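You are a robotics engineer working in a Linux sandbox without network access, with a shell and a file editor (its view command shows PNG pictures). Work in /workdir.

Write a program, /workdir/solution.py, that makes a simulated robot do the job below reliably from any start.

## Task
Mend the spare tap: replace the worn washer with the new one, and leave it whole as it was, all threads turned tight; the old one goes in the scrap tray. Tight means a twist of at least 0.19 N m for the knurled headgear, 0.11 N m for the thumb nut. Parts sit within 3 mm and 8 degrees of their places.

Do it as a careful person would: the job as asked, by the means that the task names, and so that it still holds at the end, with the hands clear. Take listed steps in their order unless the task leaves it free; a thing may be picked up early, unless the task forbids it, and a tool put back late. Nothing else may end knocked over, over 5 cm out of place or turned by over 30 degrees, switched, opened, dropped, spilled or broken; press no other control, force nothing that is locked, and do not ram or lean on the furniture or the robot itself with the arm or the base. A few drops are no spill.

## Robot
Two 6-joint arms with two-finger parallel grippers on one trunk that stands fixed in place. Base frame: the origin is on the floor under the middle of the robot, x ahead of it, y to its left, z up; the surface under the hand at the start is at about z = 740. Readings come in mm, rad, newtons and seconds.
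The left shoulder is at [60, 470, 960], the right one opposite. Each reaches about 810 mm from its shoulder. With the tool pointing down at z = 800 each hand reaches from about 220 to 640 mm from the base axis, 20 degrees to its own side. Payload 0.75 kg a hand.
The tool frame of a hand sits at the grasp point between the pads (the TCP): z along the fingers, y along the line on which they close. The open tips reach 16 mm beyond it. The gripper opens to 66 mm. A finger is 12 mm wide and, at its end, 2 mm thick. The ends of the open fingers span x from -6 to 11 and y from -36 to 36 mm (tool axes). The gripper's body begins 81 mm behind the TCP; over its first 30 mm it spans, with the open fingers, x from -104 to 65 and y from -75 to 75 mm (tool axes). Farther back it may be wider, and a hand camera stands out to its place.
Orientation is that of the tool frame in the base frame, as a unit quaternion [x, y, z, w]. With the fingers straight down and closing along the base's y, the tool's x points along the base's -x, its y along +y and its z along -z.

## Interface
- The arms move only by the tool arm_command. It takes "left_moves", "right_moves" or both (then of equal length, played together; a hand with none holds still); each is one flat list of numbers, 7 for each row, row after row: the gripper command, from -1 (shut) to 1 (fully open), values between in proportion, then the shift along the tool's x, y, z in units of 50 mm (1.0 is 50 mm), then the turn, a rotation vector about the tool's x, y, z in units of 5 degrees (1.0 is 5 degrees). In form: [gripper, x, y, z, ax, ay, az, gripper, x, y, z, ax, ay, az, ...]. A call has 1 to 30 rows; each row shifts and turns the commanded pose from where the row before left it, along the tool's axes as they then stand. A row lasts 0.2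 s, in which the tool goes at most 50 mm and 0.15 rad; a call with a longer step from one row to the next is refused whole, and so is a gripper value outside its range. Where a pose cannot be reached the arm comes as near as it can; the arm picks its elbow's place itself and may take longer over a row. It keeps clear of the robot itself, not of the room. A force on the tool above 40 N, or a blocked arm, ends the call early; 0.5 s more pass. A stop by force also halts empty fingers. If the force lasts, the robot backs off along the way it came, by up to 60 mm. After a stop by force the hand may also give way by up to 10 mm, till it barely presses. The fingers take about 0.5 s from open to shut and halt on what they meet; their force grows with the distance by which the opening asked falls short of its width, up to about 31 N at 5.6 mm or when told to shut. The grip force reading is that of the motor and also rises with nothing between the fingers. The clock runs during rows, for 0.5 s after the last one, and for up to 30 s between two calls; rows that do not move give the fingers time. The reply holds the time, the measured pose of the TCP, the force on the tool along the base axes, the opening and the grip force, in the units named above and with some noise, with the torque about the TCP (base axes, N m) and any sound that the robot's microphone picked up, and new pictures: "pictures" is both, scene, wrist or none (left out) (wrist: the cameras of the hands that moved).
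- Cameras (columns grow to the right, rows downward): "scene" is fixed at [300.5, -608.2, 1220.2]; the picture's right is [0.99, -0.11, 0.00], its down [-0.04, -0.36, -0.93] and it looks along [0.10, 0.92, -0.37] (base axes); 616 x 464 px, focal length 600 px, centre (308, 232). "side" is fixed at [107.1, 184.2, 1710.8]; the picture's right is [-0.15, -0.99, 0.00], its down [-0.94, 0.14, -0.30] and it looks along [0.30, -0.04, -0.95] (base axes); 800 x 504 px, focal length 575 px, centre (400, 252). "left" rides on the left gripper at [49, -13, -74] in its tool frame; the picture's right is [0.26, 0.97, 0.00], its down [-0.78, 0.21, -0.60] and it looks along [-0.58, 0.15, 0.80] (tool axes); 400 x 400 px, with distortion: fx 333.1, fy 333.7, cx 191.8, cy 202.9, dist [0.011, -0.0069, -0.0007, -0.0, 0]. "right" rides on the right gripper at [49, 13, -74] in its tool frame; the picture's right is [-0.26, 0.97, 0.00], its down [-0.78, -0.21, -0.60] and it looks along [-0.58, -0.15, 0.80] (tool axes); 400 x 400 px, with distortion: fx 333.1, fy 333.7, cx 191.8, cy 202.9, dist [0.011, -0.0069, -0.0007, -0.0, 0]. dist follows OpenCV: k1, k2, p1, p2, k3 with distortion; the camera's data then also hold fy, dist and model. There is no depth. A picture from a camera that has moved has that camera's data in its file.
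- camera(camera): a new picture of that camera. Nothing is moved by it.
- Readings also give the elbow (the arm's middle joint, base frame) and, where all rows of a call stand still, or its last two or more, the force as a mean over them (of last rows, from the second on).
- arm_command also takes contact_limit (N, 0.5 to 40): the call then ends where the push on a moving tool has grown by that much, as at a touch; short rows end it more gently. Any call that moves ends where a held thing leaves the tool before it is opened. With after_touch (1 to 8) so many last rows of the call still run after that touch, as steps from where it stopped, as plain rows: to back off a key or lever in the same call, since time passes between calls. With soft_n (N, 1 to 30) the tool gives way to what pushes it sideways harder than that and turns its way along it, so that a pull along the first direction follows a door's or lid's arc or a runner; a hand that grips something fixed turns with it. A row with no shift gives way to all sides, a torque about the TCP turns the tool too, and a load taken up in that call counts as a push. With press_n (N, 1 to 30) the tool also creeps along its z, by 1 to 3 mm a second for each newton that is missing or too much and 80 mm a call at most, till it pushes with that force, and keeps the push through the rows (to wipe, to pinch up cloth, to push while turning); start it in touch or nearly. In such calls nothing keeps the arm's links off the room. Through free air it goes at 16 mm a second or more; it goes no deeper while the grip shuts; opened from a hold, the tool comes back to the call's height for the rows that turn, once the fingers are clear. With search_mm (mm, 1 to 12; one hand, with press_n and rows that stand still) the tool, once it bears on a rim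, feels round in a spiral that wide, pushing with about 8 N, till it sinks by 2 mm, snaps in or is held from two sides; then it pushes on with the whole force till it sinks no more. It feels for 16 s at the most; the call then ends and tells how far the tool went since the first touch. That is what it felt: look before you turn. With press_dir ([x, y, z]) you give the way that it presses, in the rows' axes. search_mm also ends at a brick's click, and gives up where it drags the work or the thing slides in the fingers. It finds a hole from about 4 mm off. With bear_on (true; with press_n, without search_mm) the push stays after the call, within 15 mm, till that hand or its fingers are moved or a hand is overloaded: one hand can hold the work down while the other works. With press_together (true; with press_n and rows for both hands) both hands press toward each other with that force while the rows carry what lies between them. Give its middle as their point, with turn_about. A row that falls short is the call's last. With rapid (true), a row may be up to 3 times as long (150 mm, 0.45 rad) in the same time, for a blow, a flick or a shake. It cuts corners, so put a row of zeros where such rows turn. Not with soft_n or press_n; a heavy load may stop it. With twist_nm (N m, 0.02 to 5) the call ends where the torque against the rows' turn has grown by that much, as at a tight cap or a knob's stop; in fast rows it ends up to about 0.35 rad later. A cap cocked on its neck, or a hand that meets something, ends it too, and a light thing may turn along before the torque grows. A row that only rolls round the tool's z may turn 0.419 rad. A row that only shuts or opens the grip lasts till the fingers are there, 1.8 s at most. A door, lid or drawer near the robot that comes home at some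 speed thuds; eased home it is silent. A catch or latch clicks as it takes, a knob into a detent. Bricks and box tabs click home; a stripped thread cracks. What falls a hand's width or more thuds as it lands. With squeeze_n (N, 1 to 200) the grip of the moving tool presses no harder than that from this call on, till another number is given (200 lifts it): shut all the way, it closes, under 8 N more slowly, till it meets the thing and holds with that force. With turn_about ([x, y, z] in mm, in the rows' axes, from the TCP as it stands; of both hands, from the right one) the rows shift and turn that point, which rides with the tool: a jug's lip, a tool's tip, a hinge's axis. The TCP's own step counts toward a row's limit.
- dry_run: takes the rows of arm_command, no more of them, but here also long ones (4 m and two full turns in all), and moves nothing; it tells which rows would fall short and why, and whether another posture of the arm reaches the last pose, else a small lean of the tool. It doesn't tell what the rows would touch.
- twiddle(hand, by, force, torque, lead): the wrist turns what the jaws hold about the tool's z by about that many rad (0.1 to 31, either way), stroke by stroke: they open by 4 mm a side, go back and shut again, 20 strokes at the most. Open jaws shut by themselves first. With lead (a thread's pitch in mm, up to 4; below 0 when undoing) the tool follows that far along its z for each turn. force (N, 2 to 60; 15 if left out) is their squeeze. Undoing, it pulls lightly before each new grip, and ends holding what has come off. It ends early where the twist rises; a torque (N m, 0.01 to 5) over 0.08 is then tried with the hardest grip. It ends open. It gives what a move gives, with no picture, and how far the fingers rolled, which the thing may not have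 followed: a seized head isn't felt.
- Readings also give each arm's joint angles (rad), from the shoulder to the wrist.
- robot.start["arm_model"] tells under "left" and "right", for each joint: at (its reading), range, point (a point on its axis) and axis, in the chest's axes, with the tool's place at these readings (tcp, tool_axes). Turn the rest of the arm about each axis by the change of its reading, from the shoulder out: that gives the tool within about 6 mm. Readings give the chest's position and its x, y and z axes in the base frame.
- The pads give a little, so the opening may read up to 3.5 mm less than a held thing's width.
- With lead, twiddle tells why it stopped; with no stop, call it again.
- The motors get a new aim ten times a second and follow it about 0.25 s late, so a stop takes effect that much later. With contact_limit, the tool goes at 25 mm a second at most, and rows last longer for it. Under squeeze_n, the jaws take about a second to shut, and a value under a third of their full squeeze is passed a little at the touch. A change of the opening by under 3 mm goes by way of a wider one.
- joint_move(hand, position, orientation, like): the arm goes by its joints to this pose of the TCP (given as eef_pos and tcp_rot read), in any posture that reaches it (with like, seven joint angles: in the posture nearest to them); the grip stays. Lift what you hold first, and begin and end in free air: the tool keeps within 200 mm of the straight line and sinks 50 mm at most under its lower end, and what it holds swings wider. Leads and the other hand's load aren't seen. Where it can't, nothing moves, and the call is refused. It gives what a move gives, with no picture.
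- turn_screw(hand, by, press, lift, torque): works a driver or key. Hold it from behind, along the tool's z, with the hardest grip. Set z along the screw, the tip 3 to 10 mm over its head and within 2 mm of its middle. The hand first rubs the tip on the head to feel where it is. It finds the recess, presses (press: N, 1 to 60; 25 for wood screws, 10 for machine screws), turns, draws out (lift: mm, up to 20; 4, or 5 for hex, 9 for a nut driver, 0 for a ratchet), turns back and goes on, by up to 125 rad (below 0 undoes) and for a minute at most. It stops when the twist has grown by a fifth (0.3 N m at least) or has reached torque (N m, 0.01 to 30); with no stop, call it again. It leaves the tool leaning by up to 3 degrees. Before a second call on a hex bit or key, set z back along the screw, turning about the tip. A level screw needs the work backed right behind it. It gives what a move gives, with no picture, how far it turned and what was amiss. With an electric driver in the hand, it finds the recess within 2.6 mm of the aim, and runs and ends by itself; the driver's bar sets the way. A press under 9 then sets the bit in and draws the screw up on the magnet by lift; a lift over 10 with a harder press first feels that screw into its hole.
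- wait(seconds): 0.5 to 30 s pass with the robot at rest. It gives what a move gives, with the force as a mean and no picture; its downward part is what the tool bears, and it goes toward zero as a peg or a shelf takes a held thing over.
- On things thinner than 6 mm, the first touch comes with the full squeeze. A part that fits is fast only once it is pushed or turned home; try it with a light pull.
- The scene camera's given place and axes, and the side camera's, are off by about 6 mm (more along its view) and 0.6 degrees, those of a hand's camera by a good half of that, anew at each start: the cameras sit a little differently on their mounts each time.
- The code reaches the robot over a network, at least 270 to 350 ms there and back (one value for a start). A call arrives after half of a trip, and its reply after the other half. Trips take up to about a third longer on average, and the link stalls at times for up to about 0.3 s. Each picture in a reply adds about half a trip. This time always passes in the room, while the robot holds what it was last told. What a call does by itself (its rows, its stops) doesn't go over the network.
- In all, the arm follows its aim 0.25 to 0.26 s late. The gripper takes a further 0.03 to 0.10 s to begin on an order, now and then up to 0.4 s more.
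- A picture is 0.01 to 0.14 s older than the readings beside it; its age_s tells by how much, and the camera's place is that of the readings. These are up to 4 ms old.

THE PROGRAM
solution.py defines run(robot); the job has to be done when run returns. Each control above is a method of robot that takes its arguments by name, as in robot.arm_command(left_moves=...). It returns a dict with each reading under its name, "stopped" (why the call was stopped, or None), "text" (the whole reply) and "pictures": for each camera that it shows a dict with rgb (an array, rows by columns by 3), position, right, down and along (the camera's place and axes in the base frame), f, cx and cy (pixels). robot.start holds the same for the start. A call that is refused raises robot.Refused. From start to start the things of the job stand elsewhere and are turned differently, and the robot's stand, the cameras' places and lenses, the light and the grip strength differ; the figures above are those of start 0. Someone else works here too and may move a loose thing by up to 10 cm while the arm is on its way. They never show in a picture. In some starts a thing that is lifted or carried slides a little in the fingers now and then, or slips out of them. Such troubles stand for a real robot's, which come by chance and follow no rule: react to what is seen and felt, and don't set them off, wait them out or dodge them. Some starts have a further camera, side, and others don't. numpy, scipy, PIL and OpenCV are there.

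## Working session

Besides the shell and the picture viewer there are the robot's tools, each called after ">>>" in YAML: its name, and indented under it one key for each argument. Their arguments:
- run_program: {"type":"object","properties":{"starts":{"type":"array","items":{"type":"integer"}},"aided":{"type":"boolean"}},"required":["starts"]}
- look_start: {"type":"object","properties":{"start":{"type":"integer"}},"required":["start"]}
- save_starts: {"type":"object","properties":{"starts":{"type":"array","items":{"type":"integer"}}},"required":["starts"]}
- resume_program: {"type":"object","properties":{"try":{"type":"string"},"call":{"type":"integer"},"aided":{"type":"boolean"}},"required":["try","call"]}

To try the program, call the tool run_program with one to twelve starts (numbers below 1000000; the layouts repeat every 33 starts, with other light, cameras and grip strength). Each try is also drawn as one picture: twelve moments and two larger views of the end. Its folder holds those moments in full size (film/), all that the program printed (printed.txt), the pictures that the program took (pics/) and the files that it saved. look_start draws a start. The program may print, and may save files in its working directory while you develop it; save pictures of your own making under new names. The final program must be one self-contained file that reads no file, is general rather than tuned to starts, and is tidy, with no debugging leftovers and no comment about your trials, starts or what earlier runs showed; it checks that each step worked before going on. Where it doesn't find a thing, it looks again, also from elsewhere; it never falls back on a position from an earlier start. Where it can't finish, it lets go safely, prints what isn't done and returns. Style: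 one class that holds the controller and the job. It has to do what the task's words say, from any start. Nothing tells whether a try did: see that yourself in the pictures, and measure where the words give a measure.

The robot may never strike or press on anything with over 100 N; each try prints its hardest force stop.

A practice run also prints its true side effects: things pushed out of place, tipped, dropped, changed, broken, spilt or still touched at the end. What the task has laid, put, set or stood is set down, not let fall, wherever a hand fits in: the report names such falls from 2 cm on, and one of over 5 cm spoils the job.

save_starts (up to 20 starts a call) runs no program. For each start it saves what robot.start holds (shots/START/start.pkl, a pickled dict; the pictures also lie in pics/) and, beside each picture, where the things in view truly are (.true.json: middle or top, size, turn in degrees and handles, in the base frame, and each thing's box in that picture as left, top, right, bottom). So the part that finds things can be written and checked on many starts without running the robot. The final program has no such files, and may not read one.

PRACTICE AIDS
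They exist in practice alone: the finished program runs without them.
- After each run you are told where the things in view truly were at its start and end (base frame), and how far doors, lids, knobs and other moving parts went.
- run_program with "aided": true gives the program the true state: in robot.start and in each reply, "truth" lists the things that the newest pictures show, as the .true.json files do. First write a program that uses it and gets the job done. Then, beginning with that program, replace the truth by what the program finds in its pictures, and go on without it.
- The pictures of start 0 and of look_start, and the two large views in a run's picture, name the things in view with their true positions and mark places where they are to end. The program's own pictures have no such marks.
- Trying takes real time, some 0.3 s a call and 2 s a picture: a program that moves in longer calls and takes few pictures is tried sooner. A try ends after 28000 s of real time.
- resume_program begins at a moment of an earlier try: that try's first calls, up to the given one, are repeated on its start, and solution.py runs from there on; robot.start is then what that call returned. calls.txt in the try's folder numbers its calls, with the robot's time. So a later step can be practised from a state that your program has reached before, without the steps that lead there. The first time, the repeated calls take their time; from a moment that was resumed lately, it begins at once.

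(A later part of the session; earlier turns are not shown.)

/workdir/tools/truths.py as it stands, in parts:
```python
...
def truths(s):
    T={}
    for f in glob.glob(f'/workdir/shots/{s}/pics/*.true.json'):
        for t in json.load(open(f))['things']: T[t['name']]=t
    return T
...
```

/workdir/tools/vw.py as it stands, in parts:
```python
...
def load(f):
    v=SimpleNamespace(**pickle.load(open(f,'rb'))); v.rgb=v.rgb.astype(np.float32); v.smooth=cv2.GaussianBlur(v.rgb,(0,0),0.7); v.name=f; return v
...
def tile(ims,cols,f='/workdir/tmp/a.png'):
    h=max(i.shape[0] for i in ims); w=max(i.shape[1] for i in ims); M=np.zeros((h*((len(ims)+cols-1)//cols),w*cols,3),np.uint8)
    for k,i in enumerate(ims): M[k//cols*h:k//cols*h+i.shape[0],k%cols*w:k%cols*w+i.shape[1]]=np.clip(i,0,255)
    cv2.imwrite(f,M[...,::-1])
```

```bash
cd /workdir && cat dev/dbg.py && cat solution.py && cat tools/vw.py tools/truths.py
```

```text
import sys, pickle, os, time
from core import *
import core
np.set_printoptions(precision=2, suppress=True, linewidth=200)
class Dev(TapMender):
    def __init__(s,robot,state=None):
        s.f=open('log.txt','w'); s.n=0; s.k=0
        if state:
            d=pickle.load(open(state,'rb')); s.__dict__.update(d); s.robot=robot; s.resumed=True
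        else: super().__init__(robot)
    def say(s,*a): print(f'[{s.n} {s.now["clock"]:.0f}s]',*a,file=s.f,flush=True)
    def call(s,name,**k):
        r=super().call(name,**k); s.n+=1
        if r.get('truth'): s.tr=r['truth']
        ex={a:b for a,b in r.items() if a not in ('text','pictures','truth','clock','taken','chest position','chest axes') and not a.startswith(('left_','right_')) and 'allow a turn' not in a and 'stops so' not in a and b is not None}
        if ex: s.say('  !',name,ex)
        return r
    def mark(s,name):
        pickle.dump({k:v for k,v in s.__dict__.items() if k not in('robot','f')},open(f'state_{name}.pkl','wb')); s.say('MARK',name,s.n)
    def truth(s,name,cam=None):
        if cam: s.call('camera',camera=cam)
        for t in getattr(s,'tr',None) or s.robot.start['truth']:
            if t['name']==name: return t
    def tt(s,name,cam=None):
        t=s.truth(name,cam); return t and (name,t['centre'],t['yaw'],t['tilt'],t['foot_top_z'],t['size'])
    def st(s):
        T=np.linalg.inv(s.tap())@s.tool(); r=s.now
        return f"tcp {T[:3,3]} lean {np.degrees(T[:2,2])} yaw {np.degrees(np.arctan2(-T[1,0],-T[0,0])):.1f} F {r.get('left_mean force',r['left_wrist_force'])} M {r['left_torque']} w {r['left_width']} ff {r['left_finger_force']}"
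    def at(s,z,yaw,x=0,y=0): return downward(s.tap()[:3,3]+[x,y,z],np.radians(yaw))
    def snap(s,name,cam='left'):
        if cam=='left': v=s.look()
        else: v=make_view(s.call('camera',camera=cam)['pictures'][cam])
        v.tap=s.tap(); v.tool=s.tool(); v.tr=getattr(s,'tr',None); s.k+=1
        pickle.dump({k:(x if k!='rgb' else x.astype(np.uint8)) for k,x in vars(v).items() if k!='smooth'},open(f'v{s.k:03d}_{name}_{cam}.pkl','wb')); cv2.imwrite(f'v{s.k:03d}_{name}_{cam}.png',v.rgb[...,::-1].astype(np.uint8))
        return v
    def aided_calib(s):
        c=s.truth('thumb nut')['centre']; s.tap_guess=frame([c[0],c[1],BENCH])
        s.move(downward([287,-200,1100],0),'right')
        s.move(s.at(270,-20))
        for i,(yaw,off,z) in enumerate(((0,30,230),(0,90,140),(0,70,260),(60,20,220),(-60,70,200),(-120,20,220),(-90,110,170),(-45,0,195))):
            if z<190 or s.tool()[2,3]<BENCH+180: 
                s.move(raised(s.at(z,yaw)@frame([off,0,0]),max(0,200-z))) if z<190 else s.move(raised(s.tool(),70))
            s.move(s.at(z,yaw)@frame([off,0,0]),rest=2); v=s.snap('cal')
            a=s.sight_fingers(v); b=s.sight_tap(v,True,(30,18,10,5,3,2) if i<3 else (10,5,3,2)); r=s.calibrate()
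            s.say('cal',a and a.count,b and (b.count,round(b.share,2)),np.degrees(s.errors[:5]),s.errors[5:9],np.degrees(s.errors[9:12]),s.errors[12:14],np.degrees(s.errors[14:]),'rms',np.sqrt(np.mean(r**2)).round(2))
    def observer(s,z=130,dist=260,yaw=60,lean=-45):
        R=downward([0,0,0],np.radians(yaw))[:3,:3]@turn([0,np.radians(lean),0])
        s.move(frame(s.tap()[:3,3]+[0,0,z]-R@(np.array([-0.58,-0.15,0.80])*dist+[49,13,-74]),R),'right')
    def parts(s,names=('thumb nut','cross handle','bell cover','knurled headgear','worn washer','new washer'),cam='right'):
        s.call('camera',camera=cam); c=s.tap()[:3,3]
        return ' | '.join(f"{t['name']} {np.array(t['centre'])-c} y{t['yaw']} t{t['tilt']} z{np.array(t['foot_top_z'])-740}" for n in names for t in s.tr if t['name']==n)
    def roll(s,deg,step=20,rest=0,**o):
        """positive = counter-clockwise from above"""
        n=int(np.ceil(abs(deg)/step)); rows=[np.r_[s.grip['left'],0,0,0,0,0,-deg/n/5] for _ in range(n)]
        ok=s.play(rows+s.still(rest),**o)
        if ok: s.aim['left'][5]+=np.radians(-deg)*s.roll_sign
        return ok
    def strokes(s,deg,up,width=34,**o):
        """open, roll back, shut, roll by deg, rising by up"""
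        n=int(np.ceil(abs(deg)/23.5)); g=2*width/66-1
        rows=[np.r_[g,np.zeros(6)]]+[np.r_[g,0,0,0,0,0,deg/n/5] for _ in range(n)]+[np.r_[-1,np.zeros(6)]]+[np.r_[-1,0,0,0,0,0,-deg/n/5] for _ in range(n)]
        s.grip['left']=-1; return s.play(rows,**o)
    def go(s,z,yaw,x=0,y=0,dx=0,tries=5,lean=0,**k):
        p=s.at(z,yaw,x,y)@frame([0,0,0],turn([0,np.radians(-lean),0]))@frame([-dx,0,0]); s.move(p,**k); n=s.settle(p,tries=tries,along=2.0,tilt=1.2) if tries else None; s.say('go',z,yaw,x,y,n,s.st())
    def lift(s,dz,**k):
        ok=s.move(raised(s.tool(),dz),**k); s.say('lift',dz,ok,s.st())
    def where(s,name,cam='left'):
        t=s.truth(name,cam); c=np.array(t['centre'])-s.tap()[:3,3]+[0.55,2.86,0]; return c[0],c[1]
    def put(s,z,yaw,x,y,width=66):
        s.go(200,yaw,x,y,tries=0); s.go(z+25,yaw,x,y,tries=1); s.go(z,yaw,x,y,tries=0,speed=30); s.set_grip(width); s.say(s.st())
    def press(s,n,rows=3,**o):
        r=s.call('arm_command',left_moves=np.ravel(s.still(rows)).tolist(),press_n=n,**o); s.lose_aim(); s.say('press',n,o,s.st()); return r
import sys; sys.path.insert(0,'/workdir/dev')
from dbg import *
def run(robot):
    e=Dev(robot); e.move(downward([250,-400,1100],0),'right',speed=240)
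    v=e.look(); mount=v.mount; sh=e.chain['left'].points[1]
    for az in np.radians([-12,-28,-44,-60,-76]):
        s=np.radians(12); out=np.array([np.cos(az),np.sin(az),0]); along=out*np.sin(s)-UP*np.cos(s); right=np.cross(UP,out)
        cam=frame([*(sh[:2]+390*out[:2]),BENCH+400],np.c_[right,np.cross(along,right),along])
        e.move(cam@np.linalg.inv(mount),speed=240,rest=1); e.snap('survey'); e.say(e.joints['left'])
    e.set_grip(0,3); e.say('ff',e.now['left_finger_force'],e.now['left_width'])
import sys,pickle,glob; sys.path[:0]=['/workdir/dev','/workdir/tools']
import numpy as np, cv2
from types import SimpleNamespace
np.set_printoptions(precision=2,suppress=True,linewidth=200)
def load(f):
    v=SimpleNamespace(**pickle.load(open(f,'rb'))); v.rgb=v.rgb.astype(np.float32); v.smooth=cv2.GaussianBlur(v.rgb,(0,0),0.7); v.name=f; return v
def tr(v,name):
    for t in getattr(v,'tr',None) or []:
        if t['name']==name: return t
def tile(ims,cols,f='/workdir/tmp/a.png'):
    h=max(i.shape[0] for i in ims); w=max(i.shape[1] for i in ims); M=np.zeros((h*((len(ims)+cols-1)//cols),w*cols,3),np.uint8)
    for k,i in enumerate(ims): M[k//cols*h:k//cols*h+i.shape[0],k%cols*w:k%cols*w+i.shape[1]]=np.clip(i,0,255)
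    cv2.imwrite(f,M[...,::-1])
import json,glob,numpy as np
def truths(s):
    T={}
    for f in glob.glob(f'/workdir/shots/{s}/pics/*.true.json'):
        for t in json.load(open(f))['things']: T[t['name']]=t
    return T
if __name__=='__main__':
  for s in range(33):
    T=truths(s); c=lambda n:np.array(T[n]['centre'])[:2].astype(int) if n in T else np.full(2,-999)
    t=c('thumb nut'); L=T.get('tap leaflet')
    print(s,t,'new',c('new washer')-t,round(np.hypot(*(c('new washer')-[60,470]))),'tray',c('scrap tray')-t,'leaf',L and (c('tap leaflet')-t,L['yaw']))
```

```bash
cd /workdir && ls runs/015_start1 runs/016_start1 runs/017_start1 runs/018_start1 runs/019_start1 runs/020_start1 runs/022_start1 runs/027_start0 | grep -v png | tr '\n' ' '; python3 tools/truths.py; python3 -c "
import sys; sys.path.insert(0,'tools')
from truths import *
for k,v in truths(0).items(): print(v)"
```

```text
runs/015_start1: calls.txt film log.txt pics printed.txt solution.py state_athandle.pkl state_hlift.pkl v027_nut_high_left.pkl v028_nut_high_right.pkl v029_nut_down_left.pkl v030_nut_left_left.pkl v031_handle_top_left.pkl v032_handle_top_right.pkl v033_handle_top_left.pkl v034_athandle_left.pkl v035_hgrip_left.pkl v036_hgrip_right.pkl v037_hlift_left.pkl v038_hlift_right.pkl  runs/016_start1: calls.txt film log.txt pics printed.txt solution.py state_atbell.pkl state_blift.pkl v039_h_high_left.pkl v040_h_down_left.pkl v041_h_left_left.pkl v042_bell_top_left.pkl v043_bell_top_right.pkl v044_bell_top_left.pkl v045_atbell_left.pkl v046_bgrip_left.pkl v047_bgrip_right.pkl v048_blift_left.pkl v049_blift_right.pkl  runs/017_start1: calls.txt film log.txt pics printed.txt solution.py state_atgear.pkl state_g0.pkl state_g1.pkl state_g2.pkl state_g3.pkl state_g4.pkl state_g5.pkl state_g6.pkl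 state_g7.pkl state_glift.pkl v050_b_down_left.pkl v051_b_left_left.pkl v052_gear_top_left.pkl v053_gear_top_right.pkl v054_gear_top_left.pkl v055_atgear_left.pkl v056_ggrip_left.pkl v057_ggrip_right.pkl v058_glift_left.pkl v059_glift_right.pkl  runs/018_start1: calls.txt film log.txt pics printed.txt solution.py state_gdown.pkl state_overworn.pkl v058_glift_right.pkl v059_glift_right.pkl v060_glift_right.pkl v061_glift_left.pkl v062_ghigh_left.pkl v063_ghigh_right.pkl v064_g_down_left.pkl v065_g_left_left.pkl v066_worn_top_left.pkl v067_worn_top_right.pkl v068_worn_top_left.pkl v069_worn_top_left.pkl  runs/019_start1: calls.txt film log.txt pics printed.txt solution.py v070_wgrip_left.pkl v071_wlift_left.pkl v072_wlift_right.pkl v073_wtray_left.pkl  runs/020_start1: calls.txt film log.txt pics printed.txt solution.py state_gin.pkl state_gover.pkl state_nin.pkl state_nover.pkl v070_new_left.pkl v071_ngrip_left.pkl v072_nover_left.pkl v073_nover_right.pkl v074_nin_left.pkl v075_ggrip_left.pkl v076_gover_left.pkl v077_gover_right.pkl v078_gin_right.pkl  runs/022_start1: calls.txt film log.txt pics printed.txt solution.py state_bon.pkl state_bover.pkl state_hend.pkl state_hover.pkl v079_tight_left.pkl v080_bon_left.pkl v081_hgrip_left.pkl  runs/027_start0: calls.txt film log.txt pics printed.txt solution.py v001_survey_left.pkl v002_survey_left.pkl v003_survey_left.pkl v004_survey_left.pkl v005_survey_left.pkl 0 [436 100] new [-117   46] 415 tray [ 55 165] leaf None
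1 [336 100] new [118 -88] 604 tray [ 55 165] leaf (array([297, -19]), -101.0)
2 [336 100] new [-93  76] 346 tray [ 55 165] leaf (array([335, -52]), -89.0)
3 [336 100] new [ -81 -115] 523 tray [ 55 165] leaf None
4 [386 150] new [ -47 -115] 517 tray [ 55 165] leaf (array([259, -31]), -99.0)
5 [336 100] new [170 -20] 592 tray [ 55 165] leaf (array([322,   4]), -84.0)
6 [436 100] new [-112  -22] 473 tray [ 55 165] leaf None
7 [336 100] new [ -94 -141] 542 tray [ 55 165] leaf (array([286, -25]), -82.0)
8 [336 100] new [ -47 -133] 553 tray [ 55 165] leaf (array([276, -15]), -95.0)
9 [386 150] new [-118  -92] 462 tray [ 55 165] leaf None
10 [386 100] new [ -38 -104] 555 tray [ 55 165] leaf (array([243,  21]), -88.0)
11 [336 100] new [ 65 -90] 573 tray [ 55 165] leaf (array([293, -14]), -97.0)
12 [436 100] new [-64  36] 457 tray [ 55 165] leaf (array([255,  18]), -97.0)
13 [436 100] new [-111  -35] 484 tray [ 55 165] leaf None
14 [436 100] new [-120  -79] 517 tray [ 55 165] leaf (array([280,  10]), -80.0)
15 [336 100] new [  69 -163] 635 tray [ 55 165] leaf None
16 [336 100] new [ 141 -107] 634 tray [ 55 165] leaf (array([283,  24]), -90.0)
17 [336 100] new [-103  -36] 441 tray [ 55 165] leaf (array([265,  30]), -83.0)
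18 [336 100] new [  32 -189] 638 tray [ 55 165] leaf (array([283,  22]), -87.0)
19 [336 100] new [-37 125] 342 tray [ 55 165] leaf (array([329, -41]), -92.0)
20 [336 100] new [  22 -104] 560 tray [ 55 165] leaf (array([267, -35]), -99.0)
21 [386 100] new [  23 -133] 612 tray [ 55 165] leaf (array([276, -17]), -86.0)
22 [386 150] new [ -62 -242] 621 tray [ 55 165] leaf None
23 [336 150] new [ -7 -95] 495 tray [ 55 165] leaf None
24 [336 100] new [  12 -113] 562 tray [ 55 165] leaf (array([295,  24]), -93.0)
25 [336 100] new [ 110 -131] 632 tray [ 55 165] leaf (array([287, -24]), -92.0)
26 [336 200] new [ -93 -163] 470 tray [ 55 165] leaf (array([289,  -1]), -77.0)
27 [336 100] new [ 34 132] 391 tray [ -30 -160] leaf (array([300,   4]), -102.0)
28 [336 100] new [-102 -161] 559 tray [ 55 165] leaf (array([292, -46]), -93.0)
29 [336 100] new [  80 -170] 647 tray [ 55 165] leaf (array([278,   3]), -95.0)
30 [436 100] new [ -32 -130] 607 tray [ 55 165] leaf None
31 [336 100] new [  86 -142] 627 tray [ 55 165] leaf (array([254,   5]), -85.0)
32 [336 100] new [ -31 -203] 623 tray [ 55 165] leaf (array([296,  25]), -83.0)
{'name': 'new washer', 'centre': [319.0, 146.0, 759.0], 'size': [25.0, 25.0, 39.0], 'yaw': -176.0, 'tilt': 0, 'foot_top_z': [740.0, 779.0]}
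{'name': 'bell cover', 'centre': [436.0, 100.0, 838.0], 'size': [48.0, 48.0, 40.0], 'yaw': -90.0, 'tilt': 0, 'foot_top_z': [818.0, 858.0], 'box': [-18, 59, -7, 97]}
{'name': 'cross handle', 'centre': [436.0, 100.0, 870.0], 'size': [60.0, 60.0, 12.0], 'yaw': -90.0, 'tilt': 0, 'foot_top_z': [864.0, 877.0]}
{'name': 'thumb nut', 'centre': [436.0, 100.0, 885.0], 'size': [23.0, 23.0, 16.0], 'yaw': -90.0, 'tilt': 0, 'foot_top_z': [877.0, 893.0]}
{'name': 'scrap', 'top': [491.0, 265.0, 744.0], 'size': [114.0, 79.0], 'yaw': -88.0}
{'name': 'scrap tray', 'centre': [491.0, 265.0, 753.0], 'size': [120.0, 85.0, 26.0], 'yaw': -88.0, 'tilt': 0, 'foot_top_z': [740.0, 766.0], 'box': [86, 98, 187, 181]}
{'name': 'red tin', 'centre': [391.0, -235.0, 763.0], 'size': [143.0, 111.0, 46.0], 'yaw': 0.0, 'tilt': 0, 'foot_top_z': [740.0, 786.0]}
```

View /workdir/start0/pics/000_scene.png

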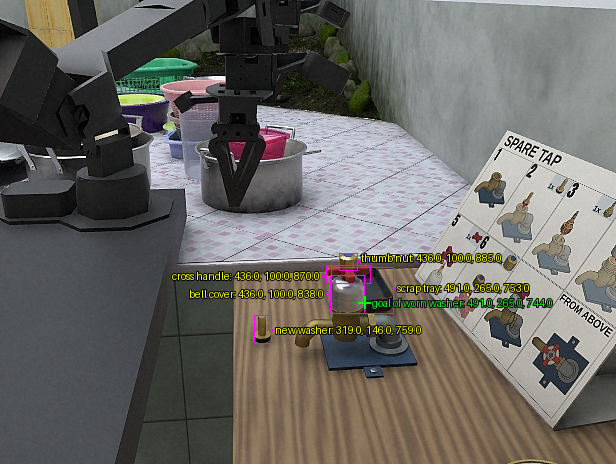

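View /workdir/start0/pics/000_side.png

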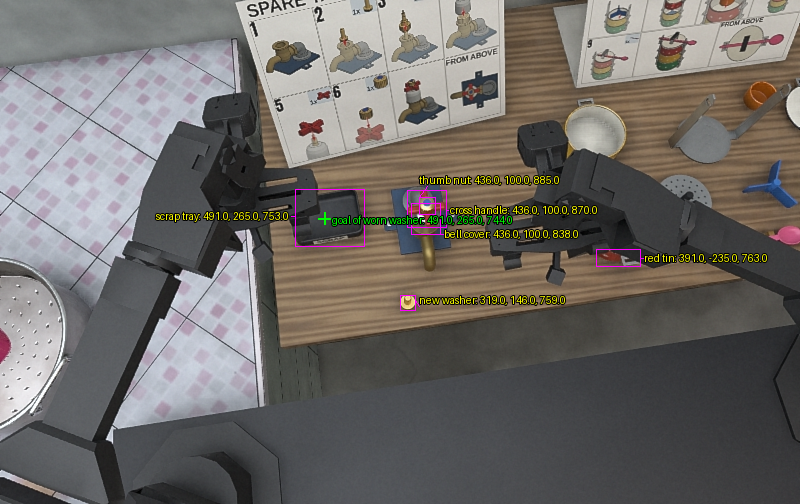

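```bash
cd /workdir && cat > tmp/a.py <<'E'
import sys; sys.path.insert(0,'/workdir/tools')
from vw import *
ims=[]
for s in (0,19,22,29):
    for f in sorted(glob.glob(f'runs/027_start{s}/v*_left.pkl')):
        ims.append(load(f).rgb)
tile(ims,5)
E
python3 tmp/a.py
```

```text
(no output)
```

View /workdir/tmp/a.png

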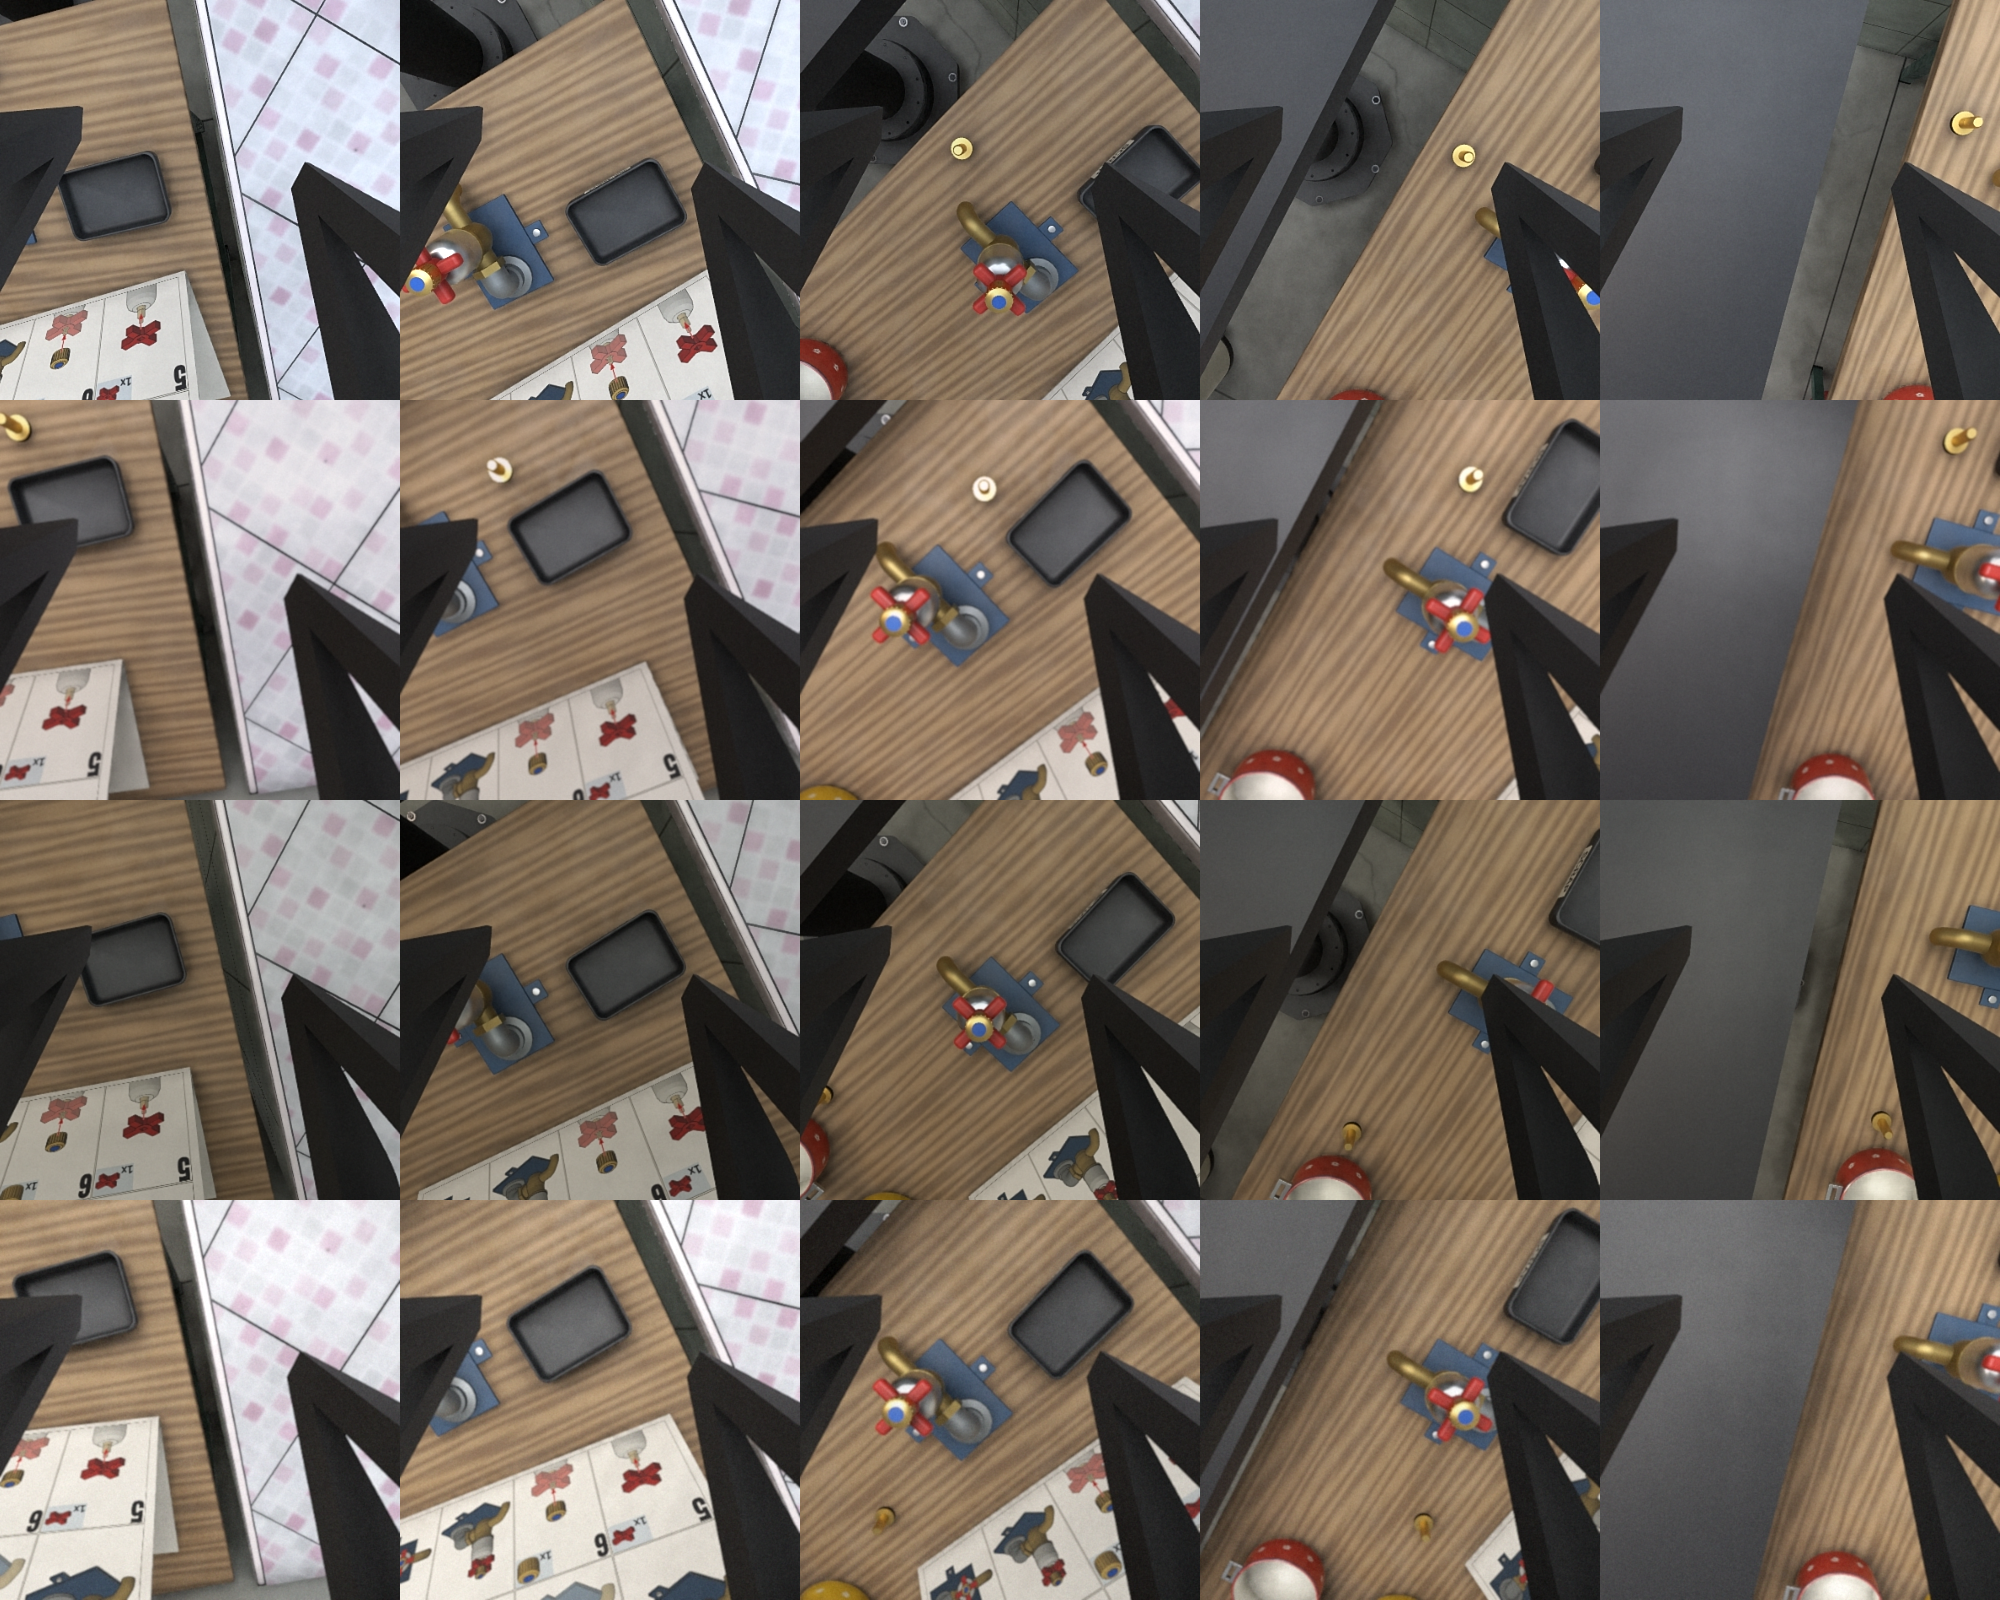

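```bash
cd /workdir && cat > tmp/a.py <<'E'
import sys; sys.path.insert(0,'/workdir/tools')
from vw import *
ims=[]
fs=sorted(sum([glob.glob(f'runs/0{r}_start1/v*_left.pkl') for r in (15,16,17,18)],[]))
for f in fs:
    im=load(f).rgb.astype(np.uint8).copy(); cv2.putText(im,f[5:8]+f[15:-9],(5,390),0,0.6,(0,255,0),2); ims.append(im)
print(len(ims))
tile(ims[:25],5)
E
python3 tmp/a.py
```

```text
30
```

View /workdir/tmp/a.png

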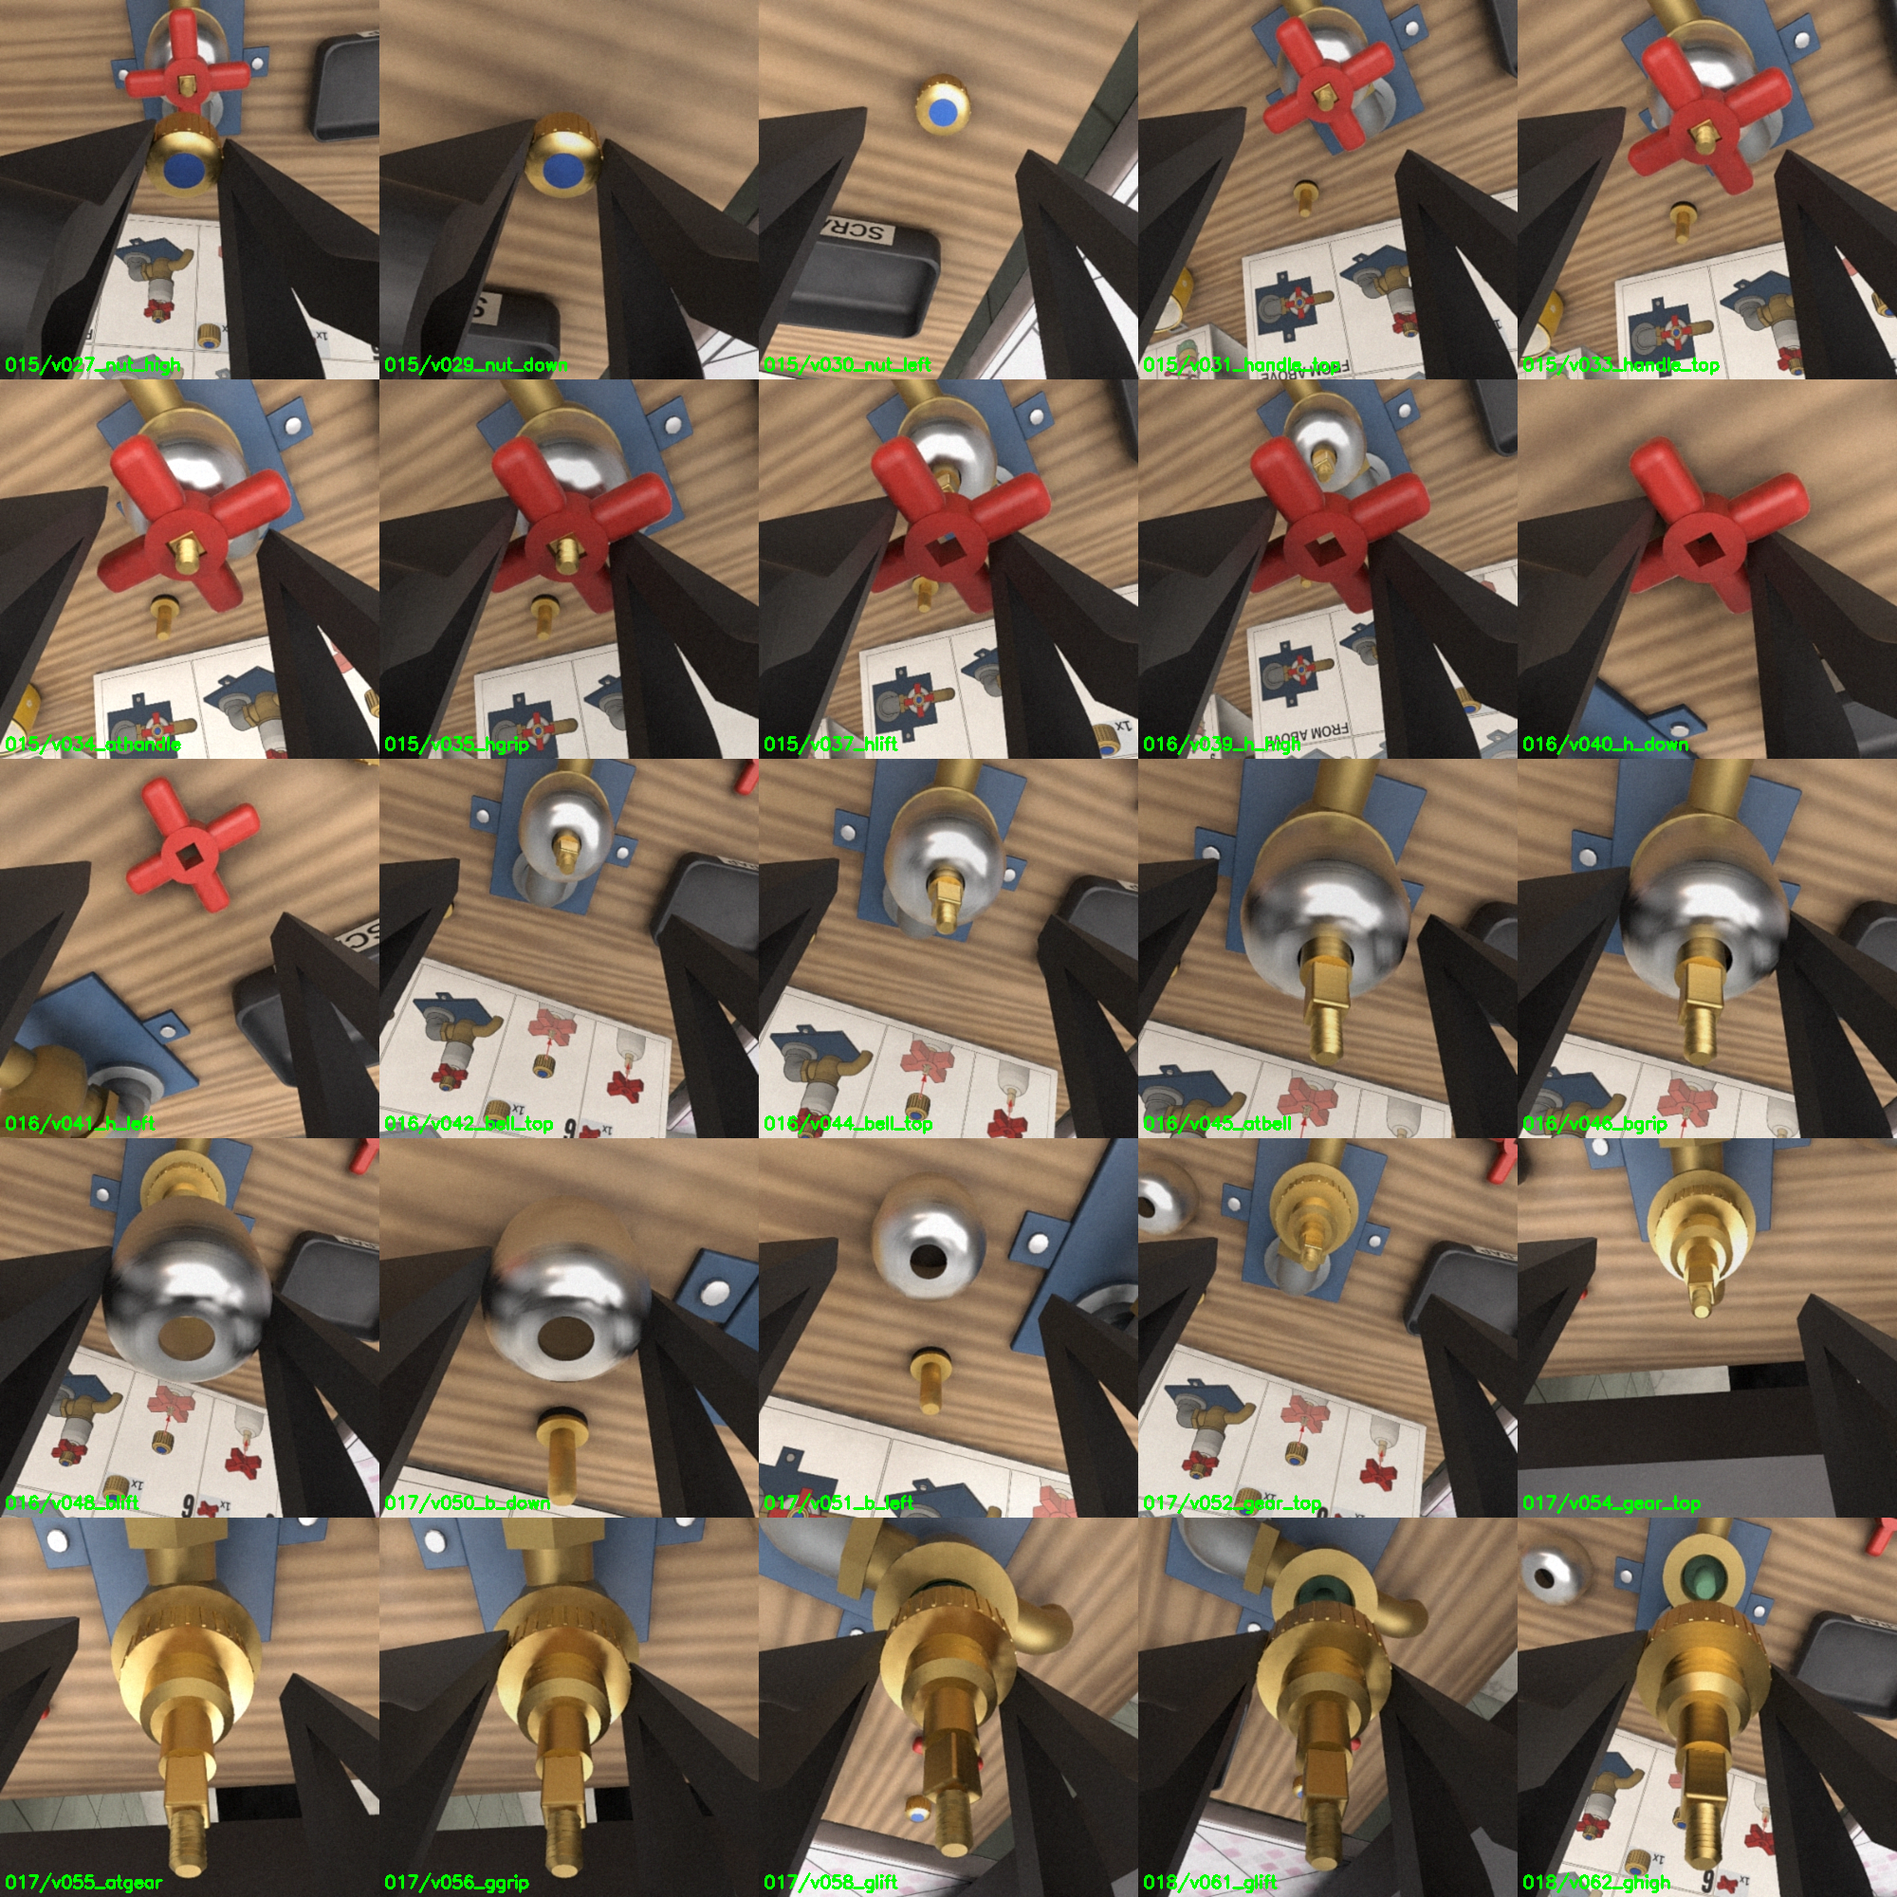

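```bash
cd /workdir && cat > tmp/a.py <<'E'
import sys; sys.path.insert(0,'/workdir/tools')
from vw import *
ims=[]
fs=sorted(sum([glob.glob(f'runs/0{r}_start1/v*_left.pkl') for r in (18,19,20,21,22,23,24,25,26)],[]))[2:]
for f in fs:
    im=load(f).rgb.astype(np.uint8).copy(); cv2.putText(im,f[5:8]+f[15:-9],(5,390),0,0.6,(0,255,0),2); ims.append(im)
print(len(ims))
tile(ims[:20],5)
E
python3 tmp/a.py; cat runs/018_start1/log.txt | cut -c1-260 | tail -25
```

```text
19
[325 506s]      knurled headgear [  1.45  -4.86 128.  ] y15.0 t0 z[ 91. 166.] | worn washer [ 0.45 -3.86 78.  ] y-90.0 t3 z[58. 99.]
[326 508s] go 126 99 0 0 None tcp [ -0.6    0.79 126.02] lean [-0.23  0.25] yaw 98.4 F [1.1, -0.3, -7.0] M [0.02, 0.09, 0.01] w 37.1 ff 33.3
[327 508s]      knurled headgear [ -0.55  -2.86 135.  ] y15.0 t0 z[ 97. 173.] | worn washer [-0.55 -2.86 77.  ] y-90.0 t0 z[58. 97.]
[328 510s] go 132 99 0 0 None tcp [  0.3   -0.42 132.68] lean [ 0.12 -0.38] yaw 98.4 F [0.8, -1.9, -5.1] M [0.1, -0.01, 0.0] w 37.1 ff 32.5
[329 510s]      knurled headgear [  0.45  -4.86 142.  ] y15.0 t0 z[104. 180.] | worn washer [-0.55 -2.86 77.  ] y-90.0 t0 z[58. 97.]
[331 512s] go 140 99 0 0 None tcp [  0.16   0.6  140.1 ] lean [0.05 0.03] yaw 98.8 F [-0.3, 0.7, -6.2] M [-0.11, -0.02, -0.07] w 37.1 ff 32.9
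[332 512s]      knurled headgear [  0.45  -3.86 149.  ] y16.0 t0 z[112. 187.] | worn washer [-0.55 -2.86 77.  ] y-90.0 t0 z[58. 97.]
[333 514s] go 150 99 0 0 None tcp [  0.12   0.62 151.89] lean [ 0.14 -0.04] yaw 98.7 F [0.0, 0.6, -5.6] M [-0.09, 0.01, 0.07] w 37.1 ff 33.1
[334 514s]      knurled headgear [  0.45  -3.86 161.  ] y16.0 t0 z[123. 199.] | worn washer [-0.55 -2.86 77.  ] y-90.0 t0 z[58. 97.]
[337 517s] go 200 99 0 0 None tcp [  0.55   0.17 201.84] lean [ 0.28 -0.08] yaw 98.7 F [0.6, 0.1, -5.9] M [-0.05, -0.02, 0.06] w 37.1 ff 32.6
[338 521s] go 200 0 0 0 None tcp [ -0.26  -1.32 203.88] lean [-0.17 -0.56] yaw -0.7 F [-3.3, 6.0, -3.8] M [0.0, -0.06, 0.09] w 37.1 ff 33.3
[341 524s] go 200 0 -55 -100 None tcp [-55.4  -99.8  202.05] lean [ 0.23 -0.26] yaw -1.0 F [-4.8, 11.2, -3.3] M [-0.09, 0.02, -0.08] w 37.1 ff 33.0
[344 529s] go 60 0 -55 -100 -1 tcp [-55.05 -98.9   58.28] lean [0.13 0.13] yaw -0.1 F [-0.9, 1.3, -4.4] M [0.05, 0.09, 0.1] w 37.1 ff 32.7
[345 532s] go 28 0 -55 -100 None tcp [ -54.73 -100.54   29.38] lean [ 0.17 -0.46] yaw -0.8 F [-0.8, -0.5, 4.3] M [0.11, 0.08, 0.03] w 37.1 ff 33.0
[347 532s] knurled headgear [ -56.55 -102.86   38.  ] y-84.0 t0 z[ 0. 76.]
[348 534s] tcp [-55.4  -98.52  27.51] lean [-0.03  0.12] yaw -0.7 F [-2.2, 3.69, 2.84] M [-0.08, -0.09, 0.05] w 66.0 ff 0.0
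[349 536s] lift 90 True tcp [-54.6  -99.75 113.71] lean [-0.16  0.18] yaw -0.9 F [0.0, 1.2, -3.9] M [-0.1, 0.02, -0.01] w 66.0 ff 0.0
[351 536s] thumb nut [-68.55 199.14   8.  ] y-45.0 t0 z[ 0. 16.] | cross handle [-62.55 122.14   6.  ] y-91.0 t0 z[ 0. 12.] | bell cover [  36.45 -110.86   20.  ] y-90.0 t0 z[ 0. 40.] | knurled headgear [ -55.55 -102.86   38.  ] y-84.0 t0 z[ 0. 75.] | worn was
[351 536s] MARK gdown 351
[352 538s] go 200 0 -55 -100 None tcp [ -54.62 -100.9   201.73] lean [ 0.1  -0.49] yaw -0.8 F [-0.1, 1.2, -4.1] M [-0.09, -0.02, -0.05] w 66.0 ff 0.2
[353 541s] go 190 0 0 0 None tcp [  1.69  -3.26 196.39] lean [ 0.51 -0.94] yaw -0.1 F [6.9, -9.5, 0.0] M [0.15, 0.0, 0.04] w 66.0 ff 0.0
[356 541s] worn washer [-0.55 -2.86 77.  ] y-90.0 t0 z[58. 97.]
[357 544s] go 170 0 -45 0 None tcp [-44.32   1.12 173.72] lean [ 0.22 -0.67] yaw -0.7 F [5.6, -6.9, -0.2] M [-0.03, 0.01, -0.05] w 66.0 ff 0.1
[362 550s] go 135 0 0 0 -1 tcp [  0.25  -1.01 135.51] lean [0.03 0.06] yaw -0.6 F [-2.1, 2.2, 0.5] M [-0.08, 0.01, 0.11] w 66.0 ff 0.2
[363 550s] MARK overworn 363
```

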